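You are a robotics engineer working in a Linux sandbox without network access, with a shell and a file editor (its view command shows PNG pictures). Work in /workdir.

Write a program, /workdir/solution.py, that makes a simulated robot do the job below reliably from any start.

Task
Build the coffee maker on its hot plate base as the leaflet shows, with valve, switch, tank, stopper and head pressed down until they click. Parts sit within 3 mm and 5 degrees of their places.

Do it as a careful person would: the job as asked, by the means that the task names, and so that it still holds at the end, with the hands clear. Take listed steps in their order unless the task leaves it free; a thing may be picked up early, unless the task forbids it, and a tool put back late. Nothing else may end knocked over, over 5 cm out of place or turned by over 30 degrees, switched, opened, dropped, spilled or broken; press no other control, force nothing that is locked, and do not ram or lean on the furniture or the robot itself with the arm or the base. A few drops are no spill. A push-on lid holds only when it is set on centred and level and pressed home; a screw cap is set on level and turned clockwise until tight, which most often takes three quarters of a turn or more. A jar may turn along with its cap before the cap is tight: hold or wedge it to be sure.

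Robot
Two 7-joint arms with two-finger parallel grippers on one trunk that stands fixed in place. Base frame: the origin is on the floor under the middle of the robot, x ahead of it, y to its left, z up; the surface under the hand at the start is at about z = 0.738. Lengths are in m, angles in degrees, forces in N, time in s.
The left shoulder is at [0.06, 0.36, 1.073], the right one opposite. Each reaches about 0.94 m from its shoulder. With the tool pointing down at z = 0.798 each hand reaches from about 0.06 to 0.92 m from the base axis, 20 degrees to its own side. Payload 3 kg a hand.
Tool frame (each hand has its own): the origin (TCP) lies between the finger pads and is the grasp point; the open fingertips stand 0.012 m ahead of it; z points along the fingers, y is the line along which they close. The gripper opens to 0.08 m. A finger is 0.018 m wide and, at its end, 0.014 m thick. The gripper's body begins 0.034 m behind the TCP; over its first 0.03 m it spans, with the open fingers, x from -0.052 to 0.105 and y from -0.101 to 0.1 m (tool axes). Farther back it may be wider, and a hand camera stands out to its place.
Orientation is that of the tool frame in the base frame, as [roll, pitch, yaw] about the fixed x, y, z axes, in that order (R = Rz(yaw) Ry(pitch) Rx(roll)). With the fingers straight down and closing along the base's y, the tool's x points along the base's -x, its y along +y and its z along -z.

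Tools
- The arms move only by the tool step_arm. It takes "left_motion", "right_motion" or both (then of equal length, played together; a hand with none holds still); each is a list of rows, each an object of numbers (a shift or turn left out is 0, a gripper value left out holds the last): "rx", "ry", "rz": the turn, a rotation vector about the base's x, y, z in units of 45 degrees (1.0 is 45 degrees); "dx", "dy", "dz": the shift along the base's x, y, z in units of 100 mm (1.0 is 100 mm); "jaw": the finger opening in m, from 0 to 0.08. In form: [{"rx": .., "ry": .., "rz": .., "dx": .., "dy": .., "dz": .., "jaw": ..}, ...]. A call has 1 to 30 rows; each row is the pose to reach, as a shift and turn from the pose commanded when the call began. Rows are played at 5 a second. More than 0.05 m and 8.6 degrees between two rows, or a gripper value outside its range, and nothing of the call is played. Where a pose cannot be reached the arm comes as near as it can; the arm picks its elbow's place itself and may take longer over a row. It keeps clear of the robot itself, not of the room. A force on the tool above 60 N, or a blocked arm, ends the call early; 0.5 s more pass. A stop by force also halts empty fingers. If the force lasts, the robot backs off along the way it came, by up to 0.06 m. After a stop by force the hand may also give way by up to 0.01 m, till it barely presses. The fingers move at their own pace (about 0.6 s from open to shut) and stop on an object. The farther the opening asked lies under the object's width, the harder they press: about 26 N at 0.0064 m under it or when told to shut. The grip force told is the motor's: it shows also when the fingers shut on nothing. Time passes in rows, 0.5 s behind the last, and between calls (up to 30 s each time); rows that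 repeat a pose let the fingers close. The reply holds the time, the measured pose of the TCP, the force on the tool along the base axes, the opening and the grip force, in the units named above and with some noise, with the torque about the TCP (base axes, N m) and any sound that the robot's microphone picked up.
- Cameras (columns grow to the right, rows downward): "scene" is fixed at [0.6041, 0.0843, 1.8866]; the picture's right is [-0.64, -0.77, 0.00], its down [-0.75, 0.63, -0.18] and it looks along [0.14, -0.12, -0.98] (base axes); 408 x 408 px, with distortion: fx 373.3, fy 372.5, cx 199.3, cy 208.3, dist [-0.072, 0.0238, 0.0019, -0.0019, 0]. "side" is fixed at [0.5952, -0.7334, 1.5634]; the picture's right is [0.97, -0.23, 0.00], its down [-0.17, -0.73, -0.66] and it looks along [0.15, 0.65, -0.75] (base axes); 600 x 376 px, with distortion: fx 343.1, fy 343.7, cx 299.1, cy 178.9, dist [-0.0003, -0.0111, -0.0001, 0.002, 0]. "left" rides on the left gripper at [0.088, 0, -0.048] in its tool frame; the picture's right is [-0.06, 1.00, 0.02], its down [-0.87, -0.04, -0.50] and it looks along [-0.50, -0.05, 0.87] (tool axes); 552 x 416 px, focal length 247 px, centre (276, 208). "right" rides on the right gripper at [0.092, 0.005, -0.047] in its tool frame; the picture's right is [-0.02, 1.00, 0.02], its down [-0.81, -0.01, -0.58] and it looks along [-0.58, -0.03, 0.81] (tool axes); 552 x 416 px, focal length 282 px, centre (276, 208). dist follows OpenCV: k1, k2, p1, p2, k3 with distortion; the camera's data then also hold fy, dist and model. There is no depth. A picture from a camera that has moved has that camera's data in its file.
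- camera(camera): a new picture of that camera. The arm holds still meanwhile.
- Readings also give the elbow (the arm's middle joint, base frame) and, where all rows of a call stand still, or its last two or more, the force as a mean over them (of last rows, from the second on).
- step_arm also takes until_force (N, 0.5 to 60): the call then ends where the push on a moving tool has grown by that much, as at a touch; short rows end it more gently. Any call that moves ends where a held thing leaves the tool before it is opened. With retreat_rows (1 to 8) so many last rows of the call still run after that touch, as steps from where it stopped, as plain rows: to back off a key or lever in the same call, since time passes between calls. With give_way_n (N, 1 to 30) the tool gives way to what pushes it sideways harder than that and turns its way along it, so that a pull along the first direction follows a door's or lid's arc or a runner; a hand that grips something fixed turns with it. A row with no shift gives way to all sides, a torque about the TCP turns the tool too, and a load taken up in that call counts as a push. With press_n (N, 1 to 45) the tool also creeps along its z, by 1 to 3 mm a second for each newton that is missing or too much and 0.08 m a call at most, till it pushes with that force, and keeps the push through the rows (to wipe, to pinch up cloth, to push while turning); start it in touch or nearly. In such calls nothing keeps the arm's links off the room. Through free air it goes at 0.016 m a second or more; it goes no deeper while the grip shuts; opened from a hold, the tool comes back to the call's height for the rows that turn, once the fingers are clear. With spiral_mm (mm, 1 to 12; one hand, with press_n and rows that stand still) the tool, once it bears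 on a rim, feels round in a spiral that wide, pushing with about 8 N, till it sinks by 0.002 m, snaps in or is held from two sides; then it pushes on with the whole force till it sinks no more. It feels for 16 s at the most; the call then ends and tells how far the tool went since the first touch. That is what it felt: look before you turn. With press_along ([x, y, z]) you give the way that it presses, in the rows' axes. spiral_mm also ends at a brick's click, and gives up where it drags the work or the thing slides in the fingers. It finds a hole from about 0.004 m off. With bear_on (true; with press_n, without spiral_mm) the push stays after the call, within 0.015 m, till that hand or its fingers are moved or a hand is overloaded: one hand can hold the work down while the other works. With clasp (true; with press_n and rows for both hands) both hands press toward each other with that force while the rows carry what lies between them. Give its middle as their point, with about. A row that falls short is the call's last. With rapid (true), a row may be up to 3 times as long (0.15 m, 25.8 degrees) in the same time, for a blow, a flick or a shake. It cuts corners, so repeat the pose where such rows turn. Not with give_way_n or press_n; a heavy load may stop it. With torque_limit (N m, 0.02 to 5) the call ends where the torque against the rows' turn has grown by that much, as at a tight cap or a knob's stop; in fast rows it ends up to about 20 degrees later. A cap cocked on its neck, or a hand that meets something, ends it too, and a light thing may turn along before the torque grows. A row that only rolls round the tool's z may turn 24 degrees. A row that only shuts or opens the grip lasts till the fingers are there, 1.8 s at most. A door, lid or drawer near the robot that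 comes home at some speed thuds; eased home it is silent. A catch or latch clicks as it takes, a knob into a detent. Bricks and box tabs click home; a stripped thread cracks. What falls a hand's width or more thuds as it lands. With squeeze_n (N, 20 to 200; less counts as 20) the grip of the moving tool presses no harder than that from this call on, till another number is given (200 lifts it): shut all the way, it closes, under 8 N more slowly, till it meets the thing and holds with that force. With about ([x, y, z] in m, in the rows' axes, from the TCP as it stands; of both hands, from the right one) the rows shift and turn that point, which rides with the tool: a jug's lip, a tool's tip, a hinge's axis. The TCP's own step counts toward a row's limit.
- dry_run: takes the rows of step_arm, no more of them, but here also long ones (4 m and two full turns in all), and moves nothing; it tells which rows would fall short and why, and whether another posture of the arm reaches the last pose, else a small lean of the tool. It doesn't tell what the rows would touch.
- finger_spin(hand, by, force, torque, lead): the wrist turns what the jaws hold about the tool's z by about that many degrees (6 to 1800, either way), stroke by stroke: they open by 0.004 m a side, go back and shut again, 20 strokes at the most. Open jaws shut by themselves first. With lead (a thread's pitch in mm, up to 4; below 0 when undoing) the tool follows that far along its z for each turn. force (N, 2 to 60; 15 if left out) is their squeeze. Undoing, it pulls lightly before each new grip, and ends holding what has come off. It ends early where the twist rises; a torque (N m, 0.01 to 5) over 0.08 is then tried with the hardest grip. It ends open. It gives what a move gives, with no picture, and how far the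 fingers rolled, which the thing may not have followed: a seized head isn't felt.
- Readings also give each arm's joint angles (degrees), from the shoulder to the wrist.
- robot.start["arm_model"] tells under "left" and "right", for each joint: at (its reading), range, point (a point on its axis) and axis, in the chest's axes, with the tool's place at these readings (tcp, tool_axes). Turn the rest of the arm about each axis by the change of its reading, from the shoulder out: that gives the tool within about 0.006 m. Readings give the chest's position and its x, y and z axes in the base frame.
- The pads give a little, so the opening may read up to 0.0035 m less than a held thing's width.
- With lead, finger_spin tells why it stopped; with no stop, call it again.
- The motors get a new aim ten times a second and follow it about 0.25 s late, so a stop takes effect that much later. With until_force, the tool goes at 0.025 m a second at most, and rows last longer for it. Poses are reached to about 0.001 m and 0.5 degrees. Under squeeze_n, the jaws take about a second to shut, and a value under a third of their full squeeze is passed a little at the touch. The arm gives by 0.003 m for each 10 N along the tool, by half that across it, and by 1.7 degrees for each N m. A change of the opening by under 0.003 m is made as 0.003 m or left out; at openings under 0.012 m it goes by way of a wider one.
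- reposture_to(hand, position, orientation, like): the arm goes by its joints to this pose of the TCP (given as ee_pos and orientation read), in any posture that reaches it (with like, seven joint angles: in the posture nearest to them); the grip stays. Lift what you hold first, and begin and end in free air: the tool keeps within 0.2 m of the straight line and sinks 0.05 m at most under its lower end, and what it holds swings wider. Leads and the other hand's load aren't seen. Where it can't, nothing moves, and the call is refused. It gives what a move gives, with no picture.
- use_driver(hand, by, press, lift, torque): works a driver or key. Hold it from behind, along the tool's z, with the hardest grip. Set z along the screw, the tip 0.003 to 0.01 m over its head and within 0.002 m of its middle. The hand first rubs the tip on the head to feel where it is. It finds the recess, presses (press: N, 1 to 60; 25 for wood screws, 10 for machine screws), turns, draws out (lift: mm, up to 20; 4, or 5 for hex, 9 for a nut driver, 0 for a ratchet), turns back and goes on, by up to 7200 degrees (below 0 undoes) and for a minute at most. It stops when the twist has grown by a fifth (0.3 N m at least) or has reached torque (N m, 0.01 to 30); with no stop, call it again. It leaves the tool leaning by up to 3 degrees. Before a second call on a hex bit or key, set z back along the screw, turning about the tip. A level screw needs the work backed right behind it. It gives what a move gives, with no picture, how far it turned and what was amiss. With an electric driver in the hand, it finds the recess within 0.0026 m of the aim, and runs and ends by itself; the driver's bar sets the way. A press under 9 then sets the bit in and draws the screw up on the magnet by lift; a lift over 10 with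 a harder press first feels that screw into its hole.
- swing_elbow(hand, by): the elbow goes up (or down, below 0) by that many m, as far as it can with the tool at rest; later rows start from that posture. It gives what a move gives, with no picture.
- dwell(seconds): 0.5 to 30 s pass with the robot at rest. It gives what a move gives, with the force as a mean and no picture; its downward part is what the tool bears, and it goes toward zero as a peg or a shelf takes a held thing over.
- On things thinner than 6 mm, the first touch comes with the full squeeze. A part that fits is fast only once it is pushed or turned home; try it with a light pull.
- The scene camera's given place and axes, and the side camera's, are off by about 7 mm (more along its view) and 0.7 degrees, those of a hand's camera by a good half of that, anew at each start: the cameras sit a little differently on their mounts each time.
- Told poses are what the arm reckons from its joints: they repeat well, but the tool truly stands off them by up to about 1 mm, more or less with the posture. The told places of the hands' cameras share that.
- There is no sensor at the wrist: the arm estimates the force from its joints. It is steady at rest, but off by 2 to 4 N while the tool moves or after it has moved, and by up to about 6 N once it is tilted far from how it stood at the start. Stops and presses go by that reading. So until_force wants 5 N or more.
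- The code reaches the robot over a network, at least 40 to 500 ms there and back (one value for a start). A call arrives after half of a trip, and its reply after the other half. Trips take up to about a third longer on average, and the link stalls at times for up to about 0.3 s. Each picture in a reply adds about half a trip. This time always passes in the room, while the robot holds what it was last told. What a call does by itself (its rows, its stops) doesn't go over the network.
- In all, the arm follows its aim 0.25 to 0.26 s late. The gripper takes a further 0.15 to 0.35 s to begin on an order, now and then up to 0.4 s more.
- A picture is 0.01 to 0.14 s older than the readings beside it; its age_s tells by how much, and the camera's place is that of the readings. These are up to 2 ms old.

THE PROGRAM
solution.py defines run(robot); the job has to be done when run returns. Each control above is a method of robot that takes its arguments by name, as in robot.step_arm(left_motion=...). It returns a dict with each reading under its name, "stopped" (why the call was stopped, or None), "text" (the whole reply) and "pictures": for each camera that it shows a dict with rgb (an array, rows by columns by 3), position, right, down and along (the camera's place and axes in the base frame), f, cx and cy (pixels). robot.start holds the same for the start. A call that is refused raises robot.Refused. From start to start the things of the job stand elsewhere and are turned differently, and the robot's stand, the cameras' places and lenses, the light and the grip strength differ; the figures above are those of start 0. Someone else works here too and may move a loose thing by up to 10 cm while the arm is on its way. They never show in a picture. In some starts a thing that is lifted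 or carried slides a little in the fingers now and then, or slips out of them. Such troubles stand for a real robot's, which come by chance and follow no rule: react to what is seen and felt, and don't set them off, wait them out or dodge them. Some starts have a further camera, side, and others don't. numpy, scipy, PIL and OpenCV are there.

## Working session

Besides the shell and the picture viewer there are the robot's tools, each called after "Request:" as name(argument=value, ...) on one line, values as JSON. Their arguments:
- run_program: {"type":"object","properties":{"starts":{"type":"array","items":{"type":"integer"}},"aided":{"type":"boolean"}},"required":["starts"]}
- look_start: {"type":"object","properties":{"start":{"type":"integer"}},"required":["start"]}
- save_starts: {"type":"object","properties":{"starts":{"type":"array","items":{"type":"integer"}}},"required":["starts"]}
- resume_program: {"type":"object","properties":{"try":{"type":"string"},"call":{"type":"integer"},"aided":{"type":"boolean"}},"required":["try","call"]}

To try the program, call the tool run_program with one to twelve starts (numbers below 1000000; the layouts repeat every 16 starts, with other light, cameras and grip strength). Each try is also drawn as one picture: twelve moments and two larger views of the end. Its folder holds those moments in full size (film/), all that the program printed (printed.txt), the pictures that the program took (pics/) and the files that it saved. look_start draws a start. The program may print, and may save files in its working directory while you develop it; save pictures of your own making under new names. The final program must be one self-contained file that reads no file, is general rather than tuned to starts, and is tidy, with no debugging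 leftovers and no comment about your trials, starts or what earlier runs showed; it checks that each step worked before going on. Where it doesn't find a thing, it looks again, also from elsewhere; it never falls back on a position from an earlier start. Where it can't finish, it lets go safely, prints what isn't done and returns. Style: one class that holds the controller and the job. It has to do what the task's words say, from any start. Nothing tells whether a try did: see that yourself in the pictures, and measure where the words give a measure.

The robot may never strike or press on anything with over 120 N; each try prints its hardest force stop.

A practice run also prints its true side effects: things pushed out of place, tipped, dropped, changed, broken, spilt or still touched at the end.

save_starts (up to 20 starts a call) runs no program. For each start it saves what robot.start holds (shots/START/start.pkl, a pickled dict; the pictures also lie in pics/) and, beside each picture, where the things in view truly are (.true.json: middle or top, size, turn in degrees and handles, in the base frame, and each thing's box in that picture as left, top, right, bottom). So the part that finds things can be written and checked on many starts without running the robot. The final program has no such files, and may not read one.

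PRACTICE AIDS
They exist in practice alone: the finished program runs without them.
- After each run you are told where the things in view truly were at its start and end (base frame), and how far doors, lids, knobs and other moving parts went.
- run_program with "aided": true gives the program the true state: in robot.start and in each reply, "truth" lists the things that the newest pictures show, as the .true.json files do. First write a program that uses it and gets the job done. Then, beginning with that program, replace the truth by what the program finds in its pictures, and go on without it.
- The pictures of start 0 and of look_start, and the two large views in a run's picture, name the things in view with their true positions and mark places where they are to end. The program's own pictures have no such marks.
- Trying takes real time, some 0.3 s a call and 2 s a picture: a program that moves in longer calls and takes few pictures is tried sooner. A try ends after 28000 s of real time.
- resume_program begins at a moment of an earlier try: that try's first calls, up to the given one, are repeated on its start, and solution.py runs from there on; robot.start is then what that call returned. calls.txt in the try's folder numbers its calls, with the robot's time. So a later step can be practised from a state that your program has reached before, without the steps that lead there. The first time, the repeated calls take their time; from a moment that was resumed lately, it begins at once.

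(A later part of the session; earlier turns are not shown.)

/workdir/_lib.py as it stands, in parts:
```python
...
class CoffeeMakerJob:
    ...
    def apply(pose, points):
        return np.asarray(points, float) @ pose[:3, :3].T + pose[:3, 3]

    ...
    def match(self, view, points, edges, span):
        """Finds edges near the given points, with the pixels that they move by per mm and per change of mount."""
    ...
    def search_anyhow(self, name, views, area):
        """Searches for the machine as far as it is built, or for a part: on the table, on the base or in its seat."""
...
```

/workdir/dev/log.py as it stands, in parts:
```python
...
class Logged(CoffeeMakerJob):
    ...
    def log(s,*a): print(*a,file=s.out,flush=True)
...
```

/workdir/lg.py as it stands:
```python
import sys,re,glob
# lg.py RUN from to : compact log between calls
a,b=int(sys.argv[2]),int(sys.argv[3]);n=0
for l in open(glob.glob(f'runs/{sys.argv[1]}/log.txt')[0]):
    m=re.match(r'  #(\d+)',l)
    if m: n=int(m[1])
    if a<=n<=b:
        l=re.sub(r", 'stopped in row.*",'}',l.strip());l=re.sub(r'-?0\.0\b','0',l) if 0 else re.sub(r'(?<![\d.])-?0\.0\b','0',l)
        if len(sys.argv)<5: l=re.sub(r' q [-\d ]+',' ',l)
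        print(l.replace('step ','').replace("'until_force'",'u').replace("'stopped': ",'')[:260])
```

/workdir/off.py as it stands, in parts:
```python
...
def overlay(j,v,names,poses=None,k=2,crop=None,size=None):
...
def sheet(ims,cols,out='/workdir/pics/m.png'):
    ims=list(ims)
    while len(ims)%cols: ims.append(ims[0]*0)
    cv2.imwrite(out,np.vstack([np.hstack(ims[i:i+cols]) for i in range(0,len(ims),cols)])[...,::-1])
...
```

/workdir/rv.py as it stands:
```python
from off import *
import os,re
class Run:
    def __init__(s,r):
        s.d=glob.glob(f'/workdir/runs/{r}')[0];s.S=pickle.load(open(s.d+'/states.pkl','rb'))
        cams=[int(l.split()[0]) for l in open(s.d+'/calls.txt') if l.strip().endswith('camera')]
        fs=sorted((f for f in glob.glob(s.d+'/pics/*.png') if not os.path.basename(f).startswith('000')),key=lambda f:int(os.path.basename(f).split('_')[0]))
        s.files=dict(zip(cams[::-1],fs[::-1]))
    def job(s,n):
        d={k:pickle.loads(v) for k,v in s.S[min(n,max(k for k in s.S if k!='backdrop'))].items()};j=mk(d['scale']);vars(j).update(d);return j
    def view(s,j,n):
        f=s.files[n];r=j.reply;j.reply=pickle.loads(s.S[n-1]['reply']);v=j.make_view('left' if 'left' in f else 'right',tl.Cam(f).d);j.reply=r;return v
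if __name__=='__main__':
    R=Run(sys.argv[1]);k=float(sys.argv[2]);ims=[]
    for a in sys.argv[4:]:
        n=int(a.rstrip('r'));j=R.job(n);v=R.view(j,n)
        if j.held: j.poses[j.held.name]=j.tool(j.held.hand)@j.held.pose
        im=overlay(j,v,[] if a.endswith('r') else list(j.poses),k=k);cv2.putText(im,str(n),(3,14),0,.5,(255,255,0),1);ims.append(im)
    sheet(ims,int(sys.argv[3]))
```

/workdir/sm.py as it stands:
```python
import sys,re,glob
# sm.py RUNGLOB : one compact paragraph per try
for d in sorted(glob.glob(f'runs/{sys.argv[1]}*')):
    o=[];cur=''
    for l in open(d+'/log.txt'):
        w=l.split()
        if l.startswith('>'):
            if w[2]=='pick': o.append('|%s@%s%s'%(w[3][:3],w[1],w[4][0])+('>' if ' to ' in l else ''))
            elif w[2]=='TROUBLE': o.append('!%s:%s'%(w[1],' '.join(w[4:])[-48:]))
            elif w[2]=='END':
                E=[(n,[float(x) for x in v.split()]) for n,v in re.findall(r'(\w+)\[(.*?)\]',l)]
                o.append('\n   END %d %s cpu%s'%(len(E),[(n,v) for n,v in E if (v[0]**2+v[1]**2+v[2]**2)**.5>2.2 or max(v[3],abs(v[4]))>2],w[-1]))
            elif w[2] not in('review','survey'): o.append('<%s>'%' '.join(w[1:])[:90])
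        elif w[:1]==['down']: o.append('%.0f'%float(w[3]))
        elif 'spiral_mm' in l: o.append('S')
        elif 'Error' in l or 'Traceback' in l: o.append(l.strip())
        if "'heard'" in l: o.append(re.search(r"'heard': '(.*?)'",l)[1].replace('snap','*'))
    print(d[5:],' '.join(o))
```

Request:
run_program(starts=[218,172,1098,1073,1011,1003,1010,1014,1038,1043,1086,1012], aided=true)

```text
start 218: the program ran to its end; ended at 712 s after 413 calls; force stops 0; side effects: none; picture: runs/059_start218/film.png
truly, at the start (base frame, m): hot plate base middle [0.651, 0.054, 0.755], turned -90.0 degrees; riser tube middle [0.857, 0.046, 0.839], turned -89.0 degrees; steel jug middle [0.776, -0.159, 0.782], turned -79.0 degrees; filter cone middle [0.761, -0.333, 0.764], turned -75.0 degrees; mesh filter middle [0.619, -0.365, 0.762], turned -122.0 degrees; spray arm middle [0.578, -0.161, 0.743], turned -96.0 degrees; top cover middle [0.638, 0.444, 0.748], turned -92.0 degrees; inlet valve middle [0.599, 0.231, 0.755], turned -89.0 degrees; rocker switch middle [0.625, -0.11, 0.749], turned -105.0 degrees; water tank middle [0.746, 0.216, 0.813], turned -84.0 degrees; jug stopper middle [0.672, -0.2, 0.747], turned -72.0 degrees; brew head middle [0.806, 0.463, 0.759], turned -90.0 degrees
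truly, at the end (base frame, m): hot plate base middle [0.648, 0.054, 0.755], turned -89.0 degrees; riser tube middle [0.647, 0.121, 0.854], turned -151.0 degrees; steel jug middle [0.649, -0.006, 0.818], turned -89.0 degrees; filter cone middle [0.649, 0.015, 0.914], turned -74.0 degrees; mesh filter middle [0.649, 0.015, 0.916], turned -89.0 degrees; spray arm middle [0.648, 0.065, 0.952], turned -89.0 degrees; top cover middle [0.648, 0.055, 0.969], turned -89.0 degrees; rocker switch middle [0.594, -0.031, 0.767], turned -89.0 degrees; water tank middle [0.647, 0.121, 0.847], turned -89.0 degrees; jug stopper middle [0.649, 0.014, 0.868], turned 19.0 degrees; brew head middle [0.648, 0.055, 0.94], turned -89.0 degrees
cone: the cone is not where it was
The coffee maker is built.

start 172: the program ran to its end; ended at 850 s after 466 calls; force stops 0; side effects: none; picture: runs/059_start172/film.png
truly, at the start (base frame, m): hot plate base middle [0.748, 0.018, 0.752], turned -102.0 degrees; riser tube middle [0.88, 0.04, 0.838], turned -89.0 degrees; steel jug middle [0.811, -0.203, 0.779], turned -94.0 degrees; filter cone middle [0.783, -0.335, 0.761], turned -95.0 degrees; mesh filter middle [0.644, -0.38, 0.759], turned -66.0 degrees; spray arm middle [0.594, -0.218, 0.74], turned -83.0 degrees; top cover middle [0.722, 0.46, 0.745], turned -87.0 degrees; inlet valve middle [0.624, 0.228, 0.752], turned -90.0 degrees; rocker switch middle [0.605, 0.009, 0.746], turned -89.0 degrees; water tank middle [0.81, 0.179, 0.812], turned -96.0 degrees; jug stopper middle [0.667, -0.251, 0.744], turned -82.0 degrees; brew head middle [0.909, 0.38, 0.756], turned -97.0 degrees
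truly, at the end (base frame, m): hot plate base middle [0.746, 0.018, 0.752], turned -102.0 degrees; riser tube middle [0.761, 0.086, 0.853], turned -58.0 degrees; steel jug middle [0.734, -0.041, 0.816], turned -102.0 degrees; filter cone middle [0.738, -0.02, 0.915], turned -46.0 degrees; mesh filter middle [0.738, -0.02, 0.917], turned -103.0 degrees; spray arm middle [0.748, 0.03, 0.953], turned -103.0 degrees; top cover middle [0.746, 0.02, 0.971], turned -103.0 degrees; inlet valve middle [0.726, 0.093, 0.768], turned 63.0 degrees; rocker switch middle [0.673, -0.053, 0.764], turned -102.0 degrees; water tank middle [0.761, 0.086, 0.846], turned -102.0 degrees; jug stopper middle [0.738, -0.021, 0.867], turned 10.0 degrees; brew head middle [0.746, 0.02, 0.941], turned -103.0 degrees
stopper: the stopper is not where it was
cover: stopped in row 17 (left hand): the held thing left the tool; the commanded pose is now the measured one
cover: the cover slipped out
The coffee maker is built.

start 1098: the program ran to its end; ended at 835 s after 423 calls; force stops 0; side effects: none; picture: runs/059_start1098/film.png
truly, at the start (base frame, m): hot plate base middle [0.651, 0.054, 0.755], turned -90.0 degrees; riser tube middle [0.857, 0.046, 0.839], turned -89.0 degrees; steel jug middle [0.776, -0.159, 0.782], turned -79.0 degrees; filter cone middle [0.761, -0.333, 0.764], turned -75.0 degrees; mesh filter middle [0.619, -0.365, 0.762], turned -122.0 degrees; spray arm middle [0.578, -0.161, 0.743], turned -96.0 degrees; top cover middle [0.638, 0.444, 0.748], turned -92.0 degrees; inlet valve middle [0.599, 0.231, 0.755], turned -89.0 degrees; rocker switch middle [0.625, -0.11, 0.749], turned -105.0 degrees; water tank middle [0.746, 0.216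, 0.813], turned -84.0 degrees; jug stopper middle [0.672, -0.2, 0.747], turned -72.0 degrees; brew head middle [0.806, 0.463, 0.759], turned -90.0 degrees
truly, at the end (base frame, m): hot plate base middle [0.651, 0.054, 0.755], turned -89.0 degrees; riser tube middle [0.65, 0.122, 0.854], turned -150.0 degrees; steel jug middle [0.653, -0.003, 0.818], turned -89.0 degrees; filter cone middle [0.651, 0.016, 0.914], turned -44.0 degrees; mesh filter middle [0.651, 0.015, 0.916], turned -89.0 degrees; top cover middle [0.651, 0.056, 0.969], turned -89.0 degrees; rocker switch middle [0.597, -0.031, 0.767], turned -89.0 degrees; water tank middle [0.65, 0.122, 0.847], turned -89.0 degrees; jug stopper middle [0.653, 0.017, 0.868], turned 19.0 degrees; brew head middle [0.651, 0.056, 0.94], turned -89.0 degrees
The coffee maker is built.

start 1073: the program ran to its end; ended at 898 s after 441 calls; force stops 0; side effects: none; picture: runs/059_start1073/film.png
truly, at the start (base frame, m): hot plate base middle [0.701, 0.149, 0.76], turned -69.0 degrees; riser tube middle [0.877, 0.175, 0.842], turned -82.0 degrees; steel jug middle [0.801, -0.027, 0.786], turned -68.0 degrees; filter cone middle [0.817, -0.235, 0.768], turned -110.0 degrees; mesh filter middle [0.697, -0.259, 0.766], turned -92.0 degrees; spray arm middle [0.624, -0.059, 0.748], turned -78.0 degrees; top cover middle [0.618, 0.512, 0.753], turned -56.0 degrees; inlet valve middle [0.597, 0.327, 0.759], turned -82.0 degrees; rocker switch middle [0.696, -0.015, 0.754], turned -73.0 degrees; water tank middle [0.756, 0.354, 0.817], turned -77.0 degrees; jug stopper middle [0.717, -0.13, 0.752], turned -88.0 degrees; brew head middle [0.828, 0.538, 0.763], turned -90.0 degrees
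truly, at the end (base frame, m): hot plate base middle [0.701, 0.151, 0.76], turned -69.0 degrees; riser tube middle [0.678, 0.212, 0.856], turned -136.0 degrees; steel jug middle [0.722, 0.095, 0.821], turned -68.0 degrees; filter cone middle [0.715, 0.116, 0.916], turned -43.0 degrees; mesh filter middle [0.716, 0.115, 0.918], turned -69.0 degrees; spray arm middle [0.697, 0.161, 0.953], turned -70.0 degrees; top cover middle [0.701, 0.152, 0.97], turned -69.0 degrees; rocker switch middle [0.679, 0.054, 0.772], turned -69.0 degrees; water tank middle [0.678, 0.213, 0.85], turned -69.0 degrees; jug stopper middle [0.715, 0.114, 0.871], turned 40.0 degrees; brew head middle [0.701, 0.152, 0.941], turned -69.0 degrees
The coffee maker is built.

start 1011: the program ran to its end; ended at 963 s after 475 calls; force stops 0; side effects: none; picture: runs/059_start1011/film.png
truly, at the start (base frame, m): hot plate base middle [0.691, -0.07, 0.757], turned -103.0 degrees; riser tube middle [0.87, -0.08, 0.838], turned -97.0 degrees; steel jug middle [0.743, -0.284, 0.783], turned -98.0 degrees; filter cone middle [0.763, -0.432, 0.765], turned -103.0 degrees; mesh filter middle [0.605, -0.449, 0.763], turned -113.0 degrees; spray arm middle [0.556, -0.296, 0.745], turned -95.0 degrees; top cover middle [0.703, 0.303, 0.751], turned -107.0 degrees; inlet valve middle [0.64, 0.139, 0.757], turned -97.0 degrees; rocker switch middle [0.681, -0.232, 0.752], turned -130.0 degrees; water tank middle [0.795, 0.138, 0.813], turned -110.0 degrees; jug stopper middle [0.655, -0.312, 0.749], turned -117.0 degrees; brew head middle [0.932, 0.293, 0.76], turned -59.0 degrees
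truly, at the end (base frame, m): hot plate base middle [0.69, -0.07, 0.757], turned -103.0 degrees; riser tube middle [0.705, -0.006, 0.852], turned -124.0 degrees; steel jug middle [0.678, -0.125, 0.817], turned -103.0 degrees; filter cone middle [0.682, -0.107, 0.91], turned -86.0 degrees; mesh filter middle [0.681, -0.107, 0.912], turned -103.0 degrees; spray arm middle [0.693, -0.058, 0.946], turned -103.0 degrees; top cover middle [0.691, -0.068, 0.963], turned -103.0 degrees; inlet valve middle [0.672, 0.001, 0.771], turned -111.0 degrees; rocker switch middle [0.62, -0.136, 0.769], turned -103.0 degrees; water tank middle [0.705, -0.006, 0.845], turned -103.0 degrees; jug stopper middle [0.683, -0.106, 0.865], turned -130.0 degrees; brew head middle [0.691, -0.068, 0.934], turned -103.0 degrees
The coffee maker is built.

start 1003: the program ran to its end; ended at 762 s after 417 calls; force stops 0; side effects: none; picture: runs/059_start1003/film.png
truly, at the start (base frame, m): hot plate base middle [0.742, 0.035, 0.762], turned -80.0 degrees; riser tube middle [0.871, 0.014, 0.847], turned -92.0 degrees; steel jug middle [0.808, -0.172, 0.789], turned -113.0 degrees; filter cone middle [0.588, -0.397, 0.771], turned -115.0 degrees; mesh filter middle [0.771, -0.354, 0.769], turned -109.0 degrees; spray arm middle [0.588, -0.121, 0.75], turned -89.0 degrees; top cover middle [0.664, 0.398, 0.755], turned -86.0 degrees; inlet valve middle [0.623, 0.213, 0.762], turned -92.0 degrees; rocker switch middle [0.717, -0.11, 0.756], turned -79.0 degrees; water tank middle [0.734, 0.223, 0.821], turned -106.0 degrees; jug stopper middle [0.677, -0.192, 0.753], turned -78.0 degrees; brew head middle [0.888, 0.368, 0.766], turned -73.0 degrees; leaflet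 middle [1.042, -0.195, 0.866], turned -113.0 degrees
truly, at the end (base frame, m): hot plate base middle [0.685, 0.028, 0.762], turned -77.0 degrees; riser tube middle [0.67, 0.096, 0.862], turned 145.0 degrees; steel jug middle [0.697, -0.031, 0.826], turned -78.0 degrees; filter cone middle [0.693, -0.01, 0.924], turned -73.0 degrees; mesh filter middle [0.693, -0.011, 0.926], turned -77.0 degrees; spray arm middle [0.682, 0.041, 0.962], turned -77.0 degrees; top cover middle [0.685, 0.03, 0.98], turned -77.0 degrees; inlet valve middle [0.634, 0.087, 0.777], turned -110.0 degrees; rocker switch middle [0.648, -0.068, 0.774], turned -77.0 degrees; water tank middle [0.669, 0.095, 0.855], turned -77.0 degrees; jug stopper middle [0.693, -0.011, 0.877], turned -66.0 degrees; brew head middle [0.684, 0.03, 0.95], turned -77.0 degrees
switch: the base is not where it was
tube: it did not go in
The coffee maker is built.

start 1010: the program ran to its end; ended at 794 s after 430 calls; force stops 0; side effects: none; picture: runs/059_start1010/film.png
truly, at the start (base frame, m): hot plate base middle [0.697, 0.011, 0.752], turned -54.0 degrees; riser tube middle [0.884, -0.006, 0.832], turned -92.0 degrees; steel jug middle [0.891, -0.137, 0.777], turned -79.0 degrees; filter cone middle [0.843, -0.333, 0.76], turned -124.0 degrees; mesh filter middle [0.688, -0.413, 0.758], turned -117.0 degrees; spray arm middle [0.6, -0.225, 0.74], turned -98.0 degrees; top cover middle [0.665, 0.365, 0.746], turned -96.0 degrees; inlet valve middle [0.635, 0.19, 0.752], turned -92.0 degrees; rocker switch middle [0.787, -0.193, 0.747], turned -109.0 degrees; water tank middle [0.81, 0.18, 0.808], turned -85.0 degrees; jug stopper middle [0.699, -0.283, 0.744],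 turned -83.0 degrees; brew head middle [0.826, 0.364, 0.755], turned -91.0 degrees
truly, at the end (base frame, m): hot plate base middle [0.697, 0.011, 0.752], turned -54.0 degrees; riser tube middle [0.659, 0.063, 0.846], turned 8.0 degrees; steel jug middle [0.73, -0.035, 0.812], turned -54.0 degrees; filter cone middle [0.72, -0.019, 0.904], turned -132.0 degrees; mesh filter middle [0.72, -0.02, 0.906], turned -53.0 degrees; spray arm middle [0.69, 0.02, 0.939], turned -54.0 degrees; top cover middle [0.696, 0.012, 0.957], turned -54.0 degrees; inlet valve middle [0.632, 0.043, 0.766], turned -56.0 degrees; rocker switch middle [0.702, -0.085, 0.764], turned -53.0 degrees; water tank middle [0.659, 0.063, 0.839], turned -54.0 degrees; jug stopper middle [0.719, -0.02, 0.86], turned -47.0 degrees; brew head middle [0.696, 0.012, 0.928], turned -54.0 degrees
The coffee maker is built.

start 1014: the program ran to its end; ended at 466 s after 132 calls; force stops 0; side effects: none; picture: runs/059_start1014/film.png
truly, at the start (base frame, m): hot plate base middle [0.682, 0.006, 0.758], turned -96.0 degrees; riser tube middle [0.867, 0.001, 0.841], turned -91.0 degrees; steel jug middle [0.638, -0.368, 0.784], turned 73.0 degrees; filter cone middle [0.827, -0.184, 0.767], turned -84.0 degrees; mesh filter middle [0.767, -0.367, 0.765], turned -88.0 degrees; spray arm middle [0.599, -0.208, 0.746], turned -98.0 degrees; top cover middle [0.695, 0.386, 0.752], turned -80.0 degrees; inlet valve middle [0.615, 0.194, 0.758], turned -91.0 degrees; rocker switch middle [0.699, -0.159, 0.753], turned -127.0 degrees; water tank middle [0.761, 0.169, 0.816], turned -86.0 degrees; jug stopper middle [0.711, -0.242, 0.75], turned -119.0 degrees; brew head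 middle [0.903, 0.38, 0.762], turned -88.0 degrees
truly, at the end (base frame, m): hot plate base middle [0.736, -0.02, 0.758], turned -96.0 degrees; riser tube middle [0.867, 0.001, 0.841], turned -91.0 degrees; steel jug middle [0.638, -0.368, 0.784], turned 73.0 degrees; filter cone middle [0.827, -0.184, 0.767], turned -84.0 degrees; mesh filter middle [0.767, -0.367, 0.765], turned -88.0 degrees; spray arm middle [0.599, -0.208, 0.746], turned -98.0 degrees; top cover middle [0.695, 0.386, 0.752], turned -80.0 degrees; inlet valve middle [0.615, 0.194, 0.758], turned -91.0 degrees; rocker switch middle [0.575, -0.232, 0.753], turned -62.0 degrees; water tank middle [0.652, 0.549, 0.816], turned -86.0 degrees; jug stopper middle [0.711, -0.242, 0.75], turned -119.0 degrees; brew head middle [0.903, 0.38, 0.762], turned -88.0 degrees
switch: the base is not where it was
switch: stopped in row 8 (right hand): the held thing left the tool; the commanded pose is now the measured one
switch: the switch slipped out
switch: there is no way to take it
switch: the switch is not where it was
switch: there is no way to take it
switch: there is no way to take it
switch: there is no way to take it
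switch: there is no way to take it
Not done: switch, valve, tube, tank, jug, stopper, head, cone, mesh, arm, cover

start 1038: the program ran to its end; ended at 886 s after 460 calls; force stops 0; side effects: none; picture: runs/059_start1038/film.png
truly, at the start (base frame, m): hot plate base middle [0.658, 0.182, 0.753], turned -74.0 degrees; riser tube middle [0.842, 0.238, 0.837], turned -77.0 degrees; steel jug middle [0.841, 0.008, 0.779], turned -52.0 degrees; filter cone middle [0.827, -0.153, 0.761], turned -63.0 degrees; mesh filter middle [0.687, -0.197, 0.759], turned -97.0 degrees; spray arm middle [0.645, -0.037, 0.74], turned -101.0 degrees; top cover middle [0.546, 0.558, 0.746], turned -94.0 degrees; inlet valve middle [0.551, 0.364, 0.752], turned -77.0 degrees; rocker switch middle [0.722, 0.054, 0.747], turned -118.0 degrees; water tank middle [0.685, 0.371, 0.811], turned -76.0 degrees; jug stopper middle [0.712, -0.047, 0.744], turned -92.0 degrees; brew head middle [0.799, 0.522, 0.756], turned -77.0 degrees
truly, at the end (base frame, m): hot plate base middle [0.658, 0.182, 0.753], turned -74.0 degrees; riser tube middle [0.639, 0.247, 0.852], turned -152.0 degrees; steel jug middle [0.675, 0.125, 0.816], turned -72.0 degrees; filter cone middle [0.67, 0.145, 0.913], turned -92.0 degrees; mesh filter middle [0.669, 0.145, 0.915], turned -74.0 degrees; spray arm middle [0.655, 0.193, 0.951], turned -73.0 degrees; top cover middle [0.658, 0.183, 0.969], turned -73.0 degrees; rocker switch middle [0.628, 0.084, 0.765], turned -73.0 degrees; water tank middle [0.639, 0.247, 0.845], turned -74.0 degrees; jug stopper middle [0.669, 0.144, 0.867], turned 16.0 degrees; brew head middle [0.658, 0.183, 0.939], turned -74.0 degrees
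The coffee maker is built.

start 1043: the program ran to its end; ended at 784 s after 451 calls; force stops 1, the hardest at 60 N; side effects: none; picture: runs/059_start1043/film.png
truly, at the start (base frame, m): hot plate base middle [0.691, -0.07, 0.757], turned -103.0 degrees; riser tube middle [0.87, -0.08, 0.838], turned -97.0 degrees; steel jug middle [0.743, -0.285, 0.783], turned -98.0 degrees; filter cone middle [0.763, -0.432, 0.765], turned -103.0 degrees; mesh filter middle [0.605, -0.449, 0.763], turned -113.0 degrees; spray arm middle [0.556, -0.296, 0.745], turned -95.0 degrees; top cover middle [0.703, 0.303, 0.751], turned -107.0 degrees; inlet valve middle [0.64, 0.139, 0.757], turned -97.0 degrees; rocker switch middle [0.681, -0.232, 0.752], turned -130.0 degrees; water tank middle [0.795, 0.138, 0.813], turned -111.0 degrees; jug stopper middle [0.655, -0.312, 0.749], turned -117.0 degrees; brew head middle [0.932, 0.293, 0.76], turned -59.0 degrees; leaflet middle [0.972, -0.368, 0.88], turned -108.0 degrees
truly, at the end (base frame, m): hot plate base middle [0.691, -0.07, 0.757], turned -103.0 degrees; riser tube middle [0.705, -0.006, 0.852], turned -125.0 degrees; steel jug middle [0.677, -0.126, 0.817], turned -103.0 degrees; filter cone middle [0.682, -0.106, 0.91], turned -82.0 degrees; mesh filter middle [0.682, -0.107, 0.912], turned -102.0 degrees; spray arm middle [0.694, -0.058, 0.946], turned -103.0 degrees; top cover middle [0.691, -0.069, 0.963], turned -103.0 degrees; inlet valve middle [0.672, 0.001, 0.771], turned -110.0 degrees; rocker switch middle [0.621, -0.137, 0.769], turned -103.0 degrees; water tank middle [0.705, -0.007, 0.845], turned -103.0 degrees; jug stopper middle [0.681, -0.107, 0.865], turned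 5.0 degrees; brew head middle [0.691, -0.069, 0.934], turned -103.0 degrees
cone: the cone is not where it was
The coffee maker is built.

start 1086: the program ran to its end; ended at 812 s after 455 calls; force stops 0; side effects: none; picture: runs/059_start1086/film.png
truly, at the start (base frame, m): hot plate base middle [0.658, 0.182, 0.753], turned -74.0 degrees; riser tube middle [0.842, 0.238, 0.837], turned -77.0 degrees; steel jug middle [0.841, 0.008, 0.779], turned -52.0 degrees; filter cone middle [0.827, -0.153, 0.761], turned -63.0 degrees; mesh filter middle [0.687, -0.197, 0.759], turned -97.0 degrees; spray arm middle [0.645, -0.037, 0.74], turned -101.0 degrees; top cover middle [0.546, 0.558, 0.746], turned -94.0 degrees; inlet valve middle [0.551, 0.364, 0.752], turned -77.0 degrees; rocker switch middle [0.722, 0.054, 0.747], turned -118.0 degrees; water tank middle [0.685, 0.371, 0.811], turned -76.0 degrees; jug stopper middle [0.712, -0.047, 0.744], turned -92.0 degrees; brew head middle [0.799, 0.522, 0.756], turned -77.0 degrees
truly, at the end (base frame, m): hot plate base middle [0.657, 0.182, 0.753], turned -74.0 degrees; riser tube middle [0.638, 0.247, 0.852], turned -153.0 degrees; steel jug middle [0.675, 0.126, 0.816], turned -72.0 degrees; filter cone middle [0.668, 0.145, 0.913], turned -91.0 degrees; mesh filter middle [0.669, 0.144, 0.915], turned -74.0 degrees; spray arm middle [0.654, 0.193, 0.951], turned -73.0 degrees; top cover middle [0.657, 0.183, 0.969], turned -74.0 degrees; inlet valve middle [0.604, 0.237, 0.768], turned -61.0 degrees; rocker switch middle [0.627, 0.085, 0.765], turned -74.0 degrees; water tank middle [0.638, 0.247, 0.845], turned -74.0 degrees; jug stopper middle [0.668, 0.145, 0.867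], turned 16.0 degrees; brew head middle [0.657, 0.183, 0.939], turned -74.0 degrees
The coffee maker is built.

start 1012: the program ran to its end; ended at 875 s after 436 calls; force stops 0; side effects: none; picture: runs/059_start1012/film.png
truly, at the start (base frame, m): hot plate base middle [0.728, 0.038, 0.768], turned -78.0 degrees; riser tube middle [0.896, 0.034, 0.847], turned -91.0 degrees; steel jug middle [0.791, -0.192, 0.793], turned -88.0 degrees; filter cone middle [0.777, -0.382, 0.776], turned -71.0 degrees; mesh filter middle [0.613, -0.316, 0.774], turned -79.0 degrees; spray arm middle [0.61, -0.121, 0.756], turned -92.0 degrees; top cover middle [0.731, 0.392, 0.761], turned -94.0 degrees; inlet valve middle [0.642, 0.227, 0.767], turned -91.0 degrees; rocker switch middle [0.728, -0.136, 0.762], turned -53.0 degrees; water tank middle [0.805, 0.243, 0.823], turned -63.0 degrees; jug stopper middle [0.691, -0.219, 0.76], turned -88.0 degrees; brew head middle [0.91, 0.407, 0.771], turned -104.0 degrees
truly, at the end (base frame, m): hot plate base middle [0.727, 0.037, 0.768], turned -77.0 degrees; riser tube middle [0.713, 0.1, 0.861], turned -153.0 degrees; steel jug middle [0.739, -0.018, 0.827], turned -77.0 degrees; filter cone middle [0.736, 0.001, 0.919], turned -28.0 degrees; mesh filter middle [0.735, 0.001, 0.921], turned -77.0 degrees; spray arm middle [0.725, 0.048, 0.955], turned -77.0 degrees; top cover middle [0.727, 0.038, 0.972], turned -77.0 degrees; inlet valve middle [0.68, 0.092, 0.783], turned -78.0 degrees; rocker switch middle [0.693, -0.053, 0.779], turned -77.0 degrees; water tank middle [0.713, 0.1, 0.855], turned -77.0 degrees; jug stopper middle [0.735, 0.001, 0.875], turned -16.0 degrees; brew head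 middle [0.727, 0.038, 0.943], turned -77.0 degrees
The coffee maker is built.
```

```bash
cd /workdir; python3 sm.py 059 | grep END | cut -c1-250; grep "^>" runs/059_start1014/log.txt | cut -c1-200
```

```text
   END 11 [] cpu73
   END 11 [] cpu75
   END 11 [] cpu83
   END 11 [] cpu84
   END 0 [] cpu627
   END 11 [] cpu76
   END 11 [] cpu90
   END 11 [] cpu81
   END 11 [] cpu86
   END 11 [('jug', [-2.1, 1.0, 0.6, 0.0, 0.0]), ('stopper', [-2.2, 1.4, 0.0, 0.0, 0.0])] cpu75
   END 11 [] cpu85
   END 11 [] cpu77
> 42 survey scale 0.988/0.991 table 738.4/739
> 42 pick switch right 9 [-0.0 -0.5 32.3 7.9 -7.9 89.8] 
> 55 TROUBLE switch the base is not where it was
> 58 true base [736.0 -20.0 758.0] 0 seen [681.7 6.8 758.0] 0
> 58 TROUBLE switch stopped in row 8 (right hand): the held thing left the tool; the commanded pose is now the measured one
> 66 true base [736.0 -20.0 758.0] 0 seen [736.7 -19.7 758.0] 0
> 74 true switch [575.0 -232.0 753.0] 0 seen [686.4 76.7 746.7] 82
> 74 TROUBLE switch there is no way to take it
> 82 true switch [575.0 -232.0 753.0] 0 seen [710.7 188.7 749.6] 83
> 82 pick tank left 1 [0.0 0.0 141.7 0.0 0.0 90.0] to [650.0 550.0 738.4 0.0 0.0 -86.1]
> 102 pick switch left 23 [2.8 0.0 31.9 0.0 70.0 0.0] to [590.0 10.0 739.7 -9.8 -3.6 -139.7]
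> 105 TROUBLE switch the switch is not where it was
> 111 true switch [575.0 -232.0 753.0] 0 seen [627.8 181.9 746.7] 82
> 111 TROUBLE switch there is no way to take it
> 117 true switch [575.0 -232.0 753.0] 0 seen [685.3 78.3 749.6] 83
> 117 TROUBLE switch there is no way to take it
> 123 true switch [575.0 -232.0 753.0] 0 seen [685.8 76.6 746.7] 82
> 123 TROUBLE switch there is no way to take it
> 129 true switch [575.0 -232.0 753.0] 0 seen [686.8 78.6 749.6] 83
> 129 TROUBLE switch there is no way to take it
> 132 END cpu 627
```

```bash
cd /workdir; sed -n '/def bottom/,$p' src/d_motion.py | head -5; grep -n "    def " src/d_motion.py | tr '\n' ' '; sed -n '/def grips/,/def vantage/p' src/d_motion.py
```

```text
    def bottom(self, name, pose):
        return self.apply(pose, self.models[name].cloud)[:, 2].min()

    def grounded(self, name, pose):
        """The pose, raised or lowered till the part rests on the table."""
3:    def call(self, control, **arguments): 10:    def tool(self, hand): 15:    def width(self, hand): 18:    def load(self, hand): 21:    def force(self, hand): 24:    def look(self, hand): 27:    def play(self, hand, poses, jaw=None, **options): 45:    def twist(self, hand, tool): 52:    def between(self, hand, start, goal, step, eased=True): 65:    def move(self, hand, *goals, step=40, hold=1, **options): 70:    def lower(self, hand, goal, steps=3): 83:    def rise(self, hand, height, **options): 86:    def set_jaw(self, hand, opening, **options): 89:    def press(self, hand, limit=50, travel=30): 102:    def rest_pose(self, hand): 105:    def park(self, hand): 114:    def travel(self, hand, goal, jaw=None): 123:    def posture(self, hand, tools): 128:        def across(vectors, axes): 131:        def angle(a, b): 151:    def obstacles(self,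 poses, without=None, grain=9.0): 158:    def gap(points, boxes): 168:    def hand_gap(self, points, opening, margin=3): 174:    def clearance(self, hand, tool, opening, cloud, load=None): 189:    def route(self, hand, start, goal, opening): 195:        def free(a, b, margin): 205:        def exits(end, lift): 210:        def effort(way): 224:    def tip_height(self, tool, opening): 228:    def palm_height(self, tool): 234:    def lowest_tips(level): 238:    def grips(self, name, source): 263:    def over(self, pose, grip, height): 268:    def rate(self, hand, grip, pose, lift, cloud): 284:    def plan(self, name, poses, spots=None): 304:    def vantage(self, hand, point, distance, views): 325:    def side_look(self, view): 340:    def free_spots(self, name, stances, count): 360:    def upright(self, pose): 363:    def stances(self, name, tilt, turns): 369:    def own_move(self, name, poses): 391:    def pushes(self, name, source, heading, cloud): 407:    def shove(self, name, poses): 430:    def clear_way(self, name, move): 450:    def detour(self, name): 459:    def bottom(self, name, pose): 462:    def grounded(self, name, pose): 466:    def seat(self, name):     def grips(self, name, source):
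        """All ways to hold a part, cheapest first; those that differ only by a round part's turn go together."""
        part, found, lying = PARTS[name], [], self.tilt(source) > LYING
        level = self.bottom(name, source) - self.table
        for number, (x, y, floor, turn, width, most, cost) in enumerate(part.grips):
            width, most = width * self.scale, 135 if lying else most
            opening = min(80, max(13, width + 10))
            slant = 1.3 if lying and width < 6 else 0.7 * (name == 'jug' and 'head' in self.built)
            flips = (0, 180) if lying or x or y or not part.round else (0,)
            for lean, flip in product(range(-most, most + 1, 5), flips):
                pose = self.turn(z=turn + flip) @ self.turn(y=lean) @ DOWN
                depth = TIP * np.cos(np.radians(lean)) + 9 * abs(np.sin(np.radians(lean)))
                overlap = self.models[name].high[2] - floor * self.scale
                pose[:3, 3] = np.array([x, y, floor]) * self.scale + UP * depth
                pose[:2, 3] -= pose[:2, 2] * np.clip(TIP - overlap, 0, 3)
                if (source @ pose)[2, 2] > LEVEL and not (part.round and y):
                    continue
                lift = max(0, self.lowest_tips(level) - self.tip_height(source @ pose, opening))
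                pose[:3, 3] += lift * source[2, :3]
                if lift < 12 and self.hand_gap(self.apply(inv(pose), self.models[name].cloud), opening, 1) > -1.5:
                    found.append([Record(pose=self.turn(z=a) @ pose, width=width, opening=opening, kind=(number, flip),
                                         cost=cost + (lean / 20) ** 2, slant=slant)
                                  for a in range(0, 360, 15 if part.round else 360)])
        return sorted(found, key=lambda alike: alike[0].cost)

    def over(self, pose, grip, height):
        """The tool's pose at a height over a grip; under an overhang the hand has to come in at a slant."""
        tool = pose @ grip.pose
        return self.shift(*-0.7 * height * grip.slant * tool[:2, 2], height) @ tool

    def rate(self, hand, grip, pose, lift, cloud):
        """The cost of holding a part at a pose by a grip and of lifting it from there."""
        tool = pose @ grip.pose
        if tool[2, 2] > LEVEL or self.tip_height(tool, grip.opening) < 0.5 or self.palm_height(tool) < 1:
            return np.inf
        tools = [self.over(pose, grip, z) for z in np.linspace(0, lift, 2 + int(lift / 60))]
        strain = self.posture(hand, tools).strain.max()
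        if strain > 1 + 0.08 * grip.slant:
            return np.inf
        gap = np.inf
        for tool in tools:
            gap = min(gap, self.clearance(hand, tool, grip.opening, cloud))
            if gap < 1:
                return np.inf
        return 4 * strain ** 3 + 12 / gap + abs(self.twist(hand, tools[0])) / 180

    def plan(self, name, poses, spots=None):
        """The best hand and grip to bring a part to its seat, or to one of some spots; a round part may end turned."""
        source, cloud = poses[name], self.obstacles(poses, without=name, grain=3.0)
        targets, lift = ([self.seat(name)], PARTS[name].entry + 30) if spots is None else (spots, 60)
        best = Record(cost=np.inf)
        for alike, hand in product(self.grips(name, source), SIDES):
            if alike[0].cost + 0.6 > best.cost or (alike[0].cost >= ROUGH and spots is None):
                break
            picks = [self.rate(hand, grip, source, 60, cloud) for grip in alike]
            cost = alike[0].cost + min(picks) + 10 * self.failed_grips.count((name, hand, alike[0].kind))
            for target in targets:
                if cost + 0.6 >= best.cost:
                    break
                places = [self.rate(hand, grip, target, lift, cloud) for grip in alike]
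                if cost + min(places) < best.cost:
                    best = Record(cost=cost + min(places), name=name, hand=hand, pick=alike[np.argmin(picks)],
                                  place=alike[np.argmin(places)], spot=None if spots is None else target)
                cost += 0.1
        return best if best.cost < np.inf else None

    def vantage(self, hand, point, distance, views):
```

```bash
cd /workdir; python3 lg.py 059_start1014 42 82 | cut -c1-220 | grep -v "search switch 0.[0-3]" | head -90; grep -E "^(58|59) " runs/059_start1014/texts.txt | cut -c1-300
```

```text
#42 cam right
sight_tube tube 1.00 375 [0 0 0 0 0 0]
> 42 survey scale 0.988/0.991 table 738.4/739
> 42 pick switch right 9 [0 -0.5 32.3 7.9 -7.9 89.8]
#43 r 7 [11.0 -153.6 4.1]  -> [698.2 -159.0 830.8] F [1.2 -0.2 0.3] w28.1 g0 
#44 cam right
<genexpr> switch 0.96 178 [0 0.1 0 0 0 -0.1]
<genexpr> switch 0.96 180 [0 0.3 -0.3 0 0 -0.1]
sight_part switch 0.96 177 [0 0 0 0 0 0]
#45 r 6 [0.1 -0.1 -32.0]  -> [698.6 -158.2 798.8] F [0.3 -0.1 -1.0] w28.1 g0 
#46 cam right
<genexpr> switch 0.95 178 [0.2 0.1 0 0 0 0]
<genexpr> switch 0.95 176 [0.2 0.3 -0.2 0 0 0.1]
sight_part switch 0.95 354 [-0.1 0 0 0 0 0]
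#47 r 3 [0 -0.1 -4.0]  -> [698.7 -158.5 795.3] F [0.8 -0.1 -0.6] w28.1 g0 
#48 r 8 [0 0 -21.5] {u: 8} -> [698.7 -158.5 773.2] F [0 -0.3 0.6] w28.1 g0 
#49 r 3 [-0.1 0 -2.5] {u: 8} -> [698.7 -158.5 770.6] F [0.5 -0.1 0] w28.1 g0 
#50 r 3 [0 0 0] {'squeeze_n': 20} -> [698.8 -158.4 770.7] F [0.5 0.4 -0.5] w17.8 g17 
#51 r 3 [0 0 0] {'squeeze_n': 200} -> [698.8 -158.4 770.7] F [0.5 0.4 -0.6] w17.2 g59 
#52 r 8 [0 0 60.0]  -> [698.1 -158.6 830.5] F [0.1 0 -1.9] w17.2 g59 
#53 cam right
check_grip switch 1.00 91 [0 0.1 0 0 0 0]
#54 r 8 [-81.3 87.6 2.3]  -> [616.8 -70.9 833.0] F [0 -0.7 -0.8] w17.2 g59 
#55 cam right
check_grip switch 0.89 62 [0 0.1 -0.1 -0.1 0 0]
sight_machine base 0.08 348 [-0.2 0 0 0 0 0.2]
> 55 TROUBLE switch the base is not where it was
#56 r 8 [-24.8 75.8 122.9]  -> [591.6 5.3 956.1] F [0.8 -0.1 -1.5] w17.2 g59 
#57 cam right
#58 r 12 [46.3 -76.5 0]  -> [625.9 -50.5 956.6] F [0.6 -0.2 -1.1] w0 g47 {'the held thing left the tool', 'heard': 'thud'}
> 58 true base [736.0 -20.0 758.0] 0 seen [681.7 6.8 758.0] 0
> 58 TROUBLE switch stopped in row 8 (right hand): the held thing left the tool; the commanded pose is now the measured one
#59 r 14 [-155.9 -369.5 151.8]  -> [470.0 -420.3 1107.9] F [1.4 -1.3 -0.9] w0 g47 
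#60 repo r 1 [0 0 0]  -> [470.0 -420.3 1107.9] F [1.5 -1.3 -0.8] w0 g46 
#61 l 12 [106.7 -319.7 -160.3]  -> [576.6 99.8 947.2] F [1.1 2.5 1.7] w80.0 g0 
#62 cam left
#63 l 8 [-64.5 -115.2 -69.1]  -> [512.6 -15.0 878.5] F [0.4 -1.7 2.9] w80.0 g0 
#64 cam left
#65 l 8 [90.8 -115.2 71.5]  -> [603.2 -130.2 950.0] F [0.5 1.1 0.2] w80.0 g0 
#66 cam left
search base 0.80 658 [736.7 -19.7 738.4 0 0 -96.1]
> 66 true base [736.0 -20.0 758.0] 0 seen [736.7 -19.7 758.0] 0
#67 l 18 [-132.5 550.8 158.7]  -> [470.1 421.0 1108.6] F [2.6 1.0 2.1] w80.0 g0 
#68 repo l 1 [0 0 0]  -> [470.3 420.7 1108.5] F [2.5 1.0 2.2] w80.0 g0 
#69 r 10 [70.9 240.0 -149.1]  -> [540.5 -179.9 958.9] F [2.0 -1.0 -0.2] w79.8 g0 
#70 cam right
#71 r 8 [-1.5 161.6 -2.9]  -> [539.0 -18.1 956.8] F [-0.7 -0.6 0.7] w79.8 g0 
#72 cam right
#73 r 7 [138.0 -34.2 55.2]  -> [676.8 -53.0 1011.0] F [1.4 -0.5 0.1] w79.8 g0 
#74 cam right
search switch 0.88 63 [673.1 81.9 748.3 111.0 -14.9 126.0]
search switch 0.93 63 [673.9 83.5 748.8 15.6 81.7 -17.7]
search switch 0.90 73 [672.9 79.1 745.9 -59.1 70.5 -80.5]
search switch 0.90 75 [673.0 79.2 745.9 67.8 56.7 64.7]
search_fallen switch 0.92 39 [0.1 -0.3 0.7 5.7 -2.0 -1.1]
search_anyhow switch 0.08 121 [-0.6 1.2 4.4 -0.8 -0.4 0.3]
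> 74 true switch [575.0 -232.0 753.0] 0 seen [686.4 76.7 746.7] 82
> 74 TROUBLE switch there is no way to take it
#75 r 14 [-207.5 -367.1 97.4]  -> [469.9 -420.3 1109.0] F [0.4 0 1.1] w79.8 g0 
#76 repo r 1 [0 0 0]  -> [470.0 -419.5 1108.9] F [0.2 -0.1 0.6] w79.8 g0 
#77 l 11 [97.4 -248.6 -161.4]  -> [567.1 171.3 946.8] F [1.8 1.9 0.3] w80.0 g0 
#78 cam left
#79 l 8 [36.4 -158.5 1.3]  -> [603.2 12.5 948.1] F [0.3 0.4 3.0] w80.0 g0 
#80 cam left
#81 l 7 [-110.4 93.4 -43.0]  -> [493.0 106.5 905.6] F [0.6 -0.1 1.2] w80.0 g0 
#82 cam left
search switch 0.65 62 [697.1 189.7 748.6 116.8 -4.4 132.5]
search_fallen switch 0.60 59 [-0.4 -0.4 0.7 -0.1 -0.8 2.5]
search_fallen switch 0.16 119 [-0.2 -0.8 -0.5 -1.6 -0.4 -1.6]
search_anyhow switch 0.17 144 [-3.9 8.4 3.3 -3.2 -1.3 -0.1]
> 82 true switch [575.0 -232.0 753.0] 0 seen [710.7 188.7 749.6] 83
> 82 pick tank left 1 [0 0 141.7 0 0 90.0] to [650.0 550.0 738.4 0 0 -86.1]
58 step_arm time: 154.2
59 step_arm time: 157.9
```

```bash
cd /workdir; cat > t48.py <<'E'
from rv import *
R=Run('059_start1014');ims=[]
for n in (74,82,111):
    j=R.job(n-1);vs=[R.view(j,c) for c in (n-4,n-2,n)];last=j.lost['switch']
    f=j.search_anyhow('switch',vs,np.add(last[:2,3:],(-140,140)));print(n,'%.2f'%f.score,f.count,'tint %.2f'%f.tint,f.pose[:3,3]);j.poses.update(f.poses)
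    if n<100: ims+=[overlay(j,v,['switch'],k=.9) for v in vs]
    if n==74: f=j.search_anyhow('switch',vs,np.add(last[:2,3:],(-260,260)));print(n,'wide %.2f'%f.score,f.count,'tint %.2f'%f.tint,f.pose[:3,3])
sheet(ims,3)
E
OMP_NUM_THREADS=1 python3 t48.py; grep -h "^> .* true .* seen" runs/0[2-9]*/log.txt | wc -l
```

```text
74 0.93 63 tint 0.00 [673.92  83.45 747.83]
74 wide 0.91 242 tint 0.49 [ 574.72 -231.86  738.42]
82 0.65 62 tint 0.00 [697.12 189.7  747.83]
111 0.38 142 tint 0.00 [736.02  53.64 780.24]
171
```

View /workdir/pics/m.png

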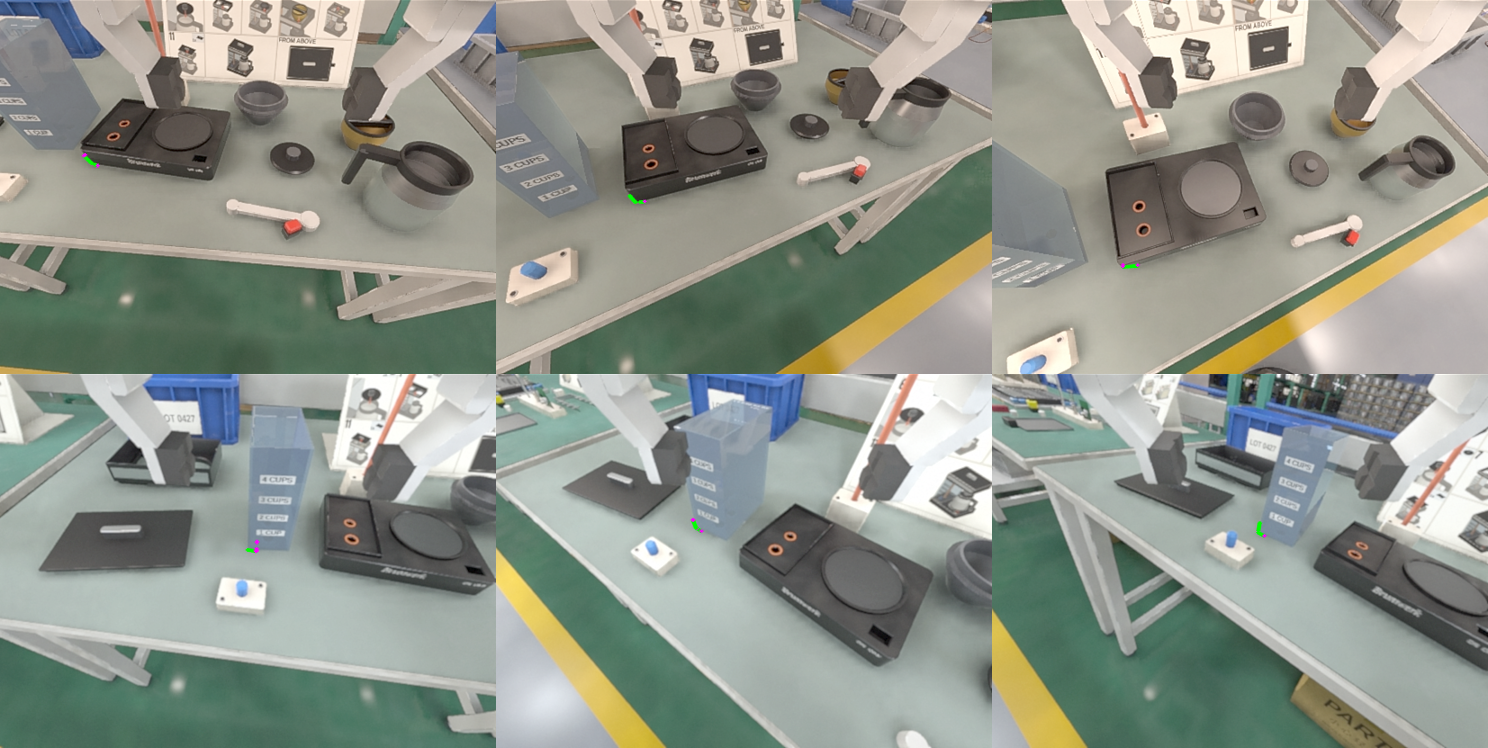

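```bash
cd /workdir; cat > t49.py <<'E'
from rv import *
C=[]
for d in sorted(glob.glob('runs/0[2-9]*')):
    if not os.path.exists(d+'/states.pkl'): continue
    seen=set()
    for l in open(d+'/log.txt'):
        m=re.match(r'> (\d+) true (\w+) \[(.*?)\] (\d+) seen \[(.*?)\]',l)
        if m and (m[2],m[3]) not in seen: seen.add((m[2],m[3]));C.append((d[5:],int(m[1]),m[2],np.array(m[3].split(),float),m[4]))
U={}
for c in C: U[c[0].split('_')[1],c[2],tuple(c[3]//5)]=c
for r,n,name,true,tilt in list(U.values())[int(sys.argv[1])::2]:
    try:
        R=Run(r);j=R.job(n-1);vs=[R.view(j,c) for c in sorted(R.files) if n-9<c<=n][-3:];last=j.lost[name]
        t=time.time();f=j.search_anyhow(name,vs,np.add(last[:2,3:],(-140,140)))
        print(r,n,name,'tilt',tilt,'err %.0f'%np.linalg.norm(j.apply(f.poses[name],j.models[name].centre)-true),'score %.2f'%f.score,f.count,'tint %.3f'%getattr(f,'tint',-1),'%.0fs'%(time.time()-t),flush=True)
    except Exception as e: print(r,n,name,repr(e)[:60])
E
export OMP_NUM_THREADS=1; (python3 t49.py 0 >/tmp/a0 2>&1 & sleep 4; python3 t49.py 1 > /tmp/a1 2>&1; wait); cat /tmp/a0 /tmp/a1 | sort -k12 -n | sed 's/_start/:/' | awk '$12<0.2 || $7>6'; cat /tmp/a0 /tmp/a1 | wc -l
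```

```text
032:139 55 switch tilt 59 err 9 score 0.91 161 tint -1.000 7s
059:1014 74 switch tilt 0 err 330 score 0.93 63 tint 0.000 4s
032:135 52 switch tilt 55 err 17 score 0.58 306 tint 0.034 9s
031:135 374 base tilt 0 err 1576 score 0.07 589 tint 0.046 2s
031:134 142 valve tilt 0 err 1 score 1.00 252 tint 0.064 3s
030:129 123 valve tilt 90 err 2 score 0.96 350 tint 0.115 1s
030:129 88 valve tilt 90 err 2 score 0.95 313 tint 0.123 1s
031:134 246 tank tilt 80 err 8 score 0.86 390 tint 0.141 9s
027:120 52 switch tilt 82 err 1 score 0.93 507 tint 0.146 6s
045:160 364 base tilt 0 err 1 score 0.54 1786 tint 0.164 16s
035:123 187 jug tilt 90 err 1 score 0.83 441 tint 0.172 23s
049:173 82 valve tilt 0 err 1 score 1.00 200 tint 0.175 0s
027:121 145 tube tilt 0 err 0 score 1.00 209 tint 0.183 0s
027:121 191 tank tilt 0 err 0 score 0.96 555 tint 0.183 1s
059:1014 58 base tilt 0 err 1 score 0.86 647 tint 0.197 5s
032:137 293 tank tilt 89 err 47 score 0.36 466 tint 0.337 13s
90
```

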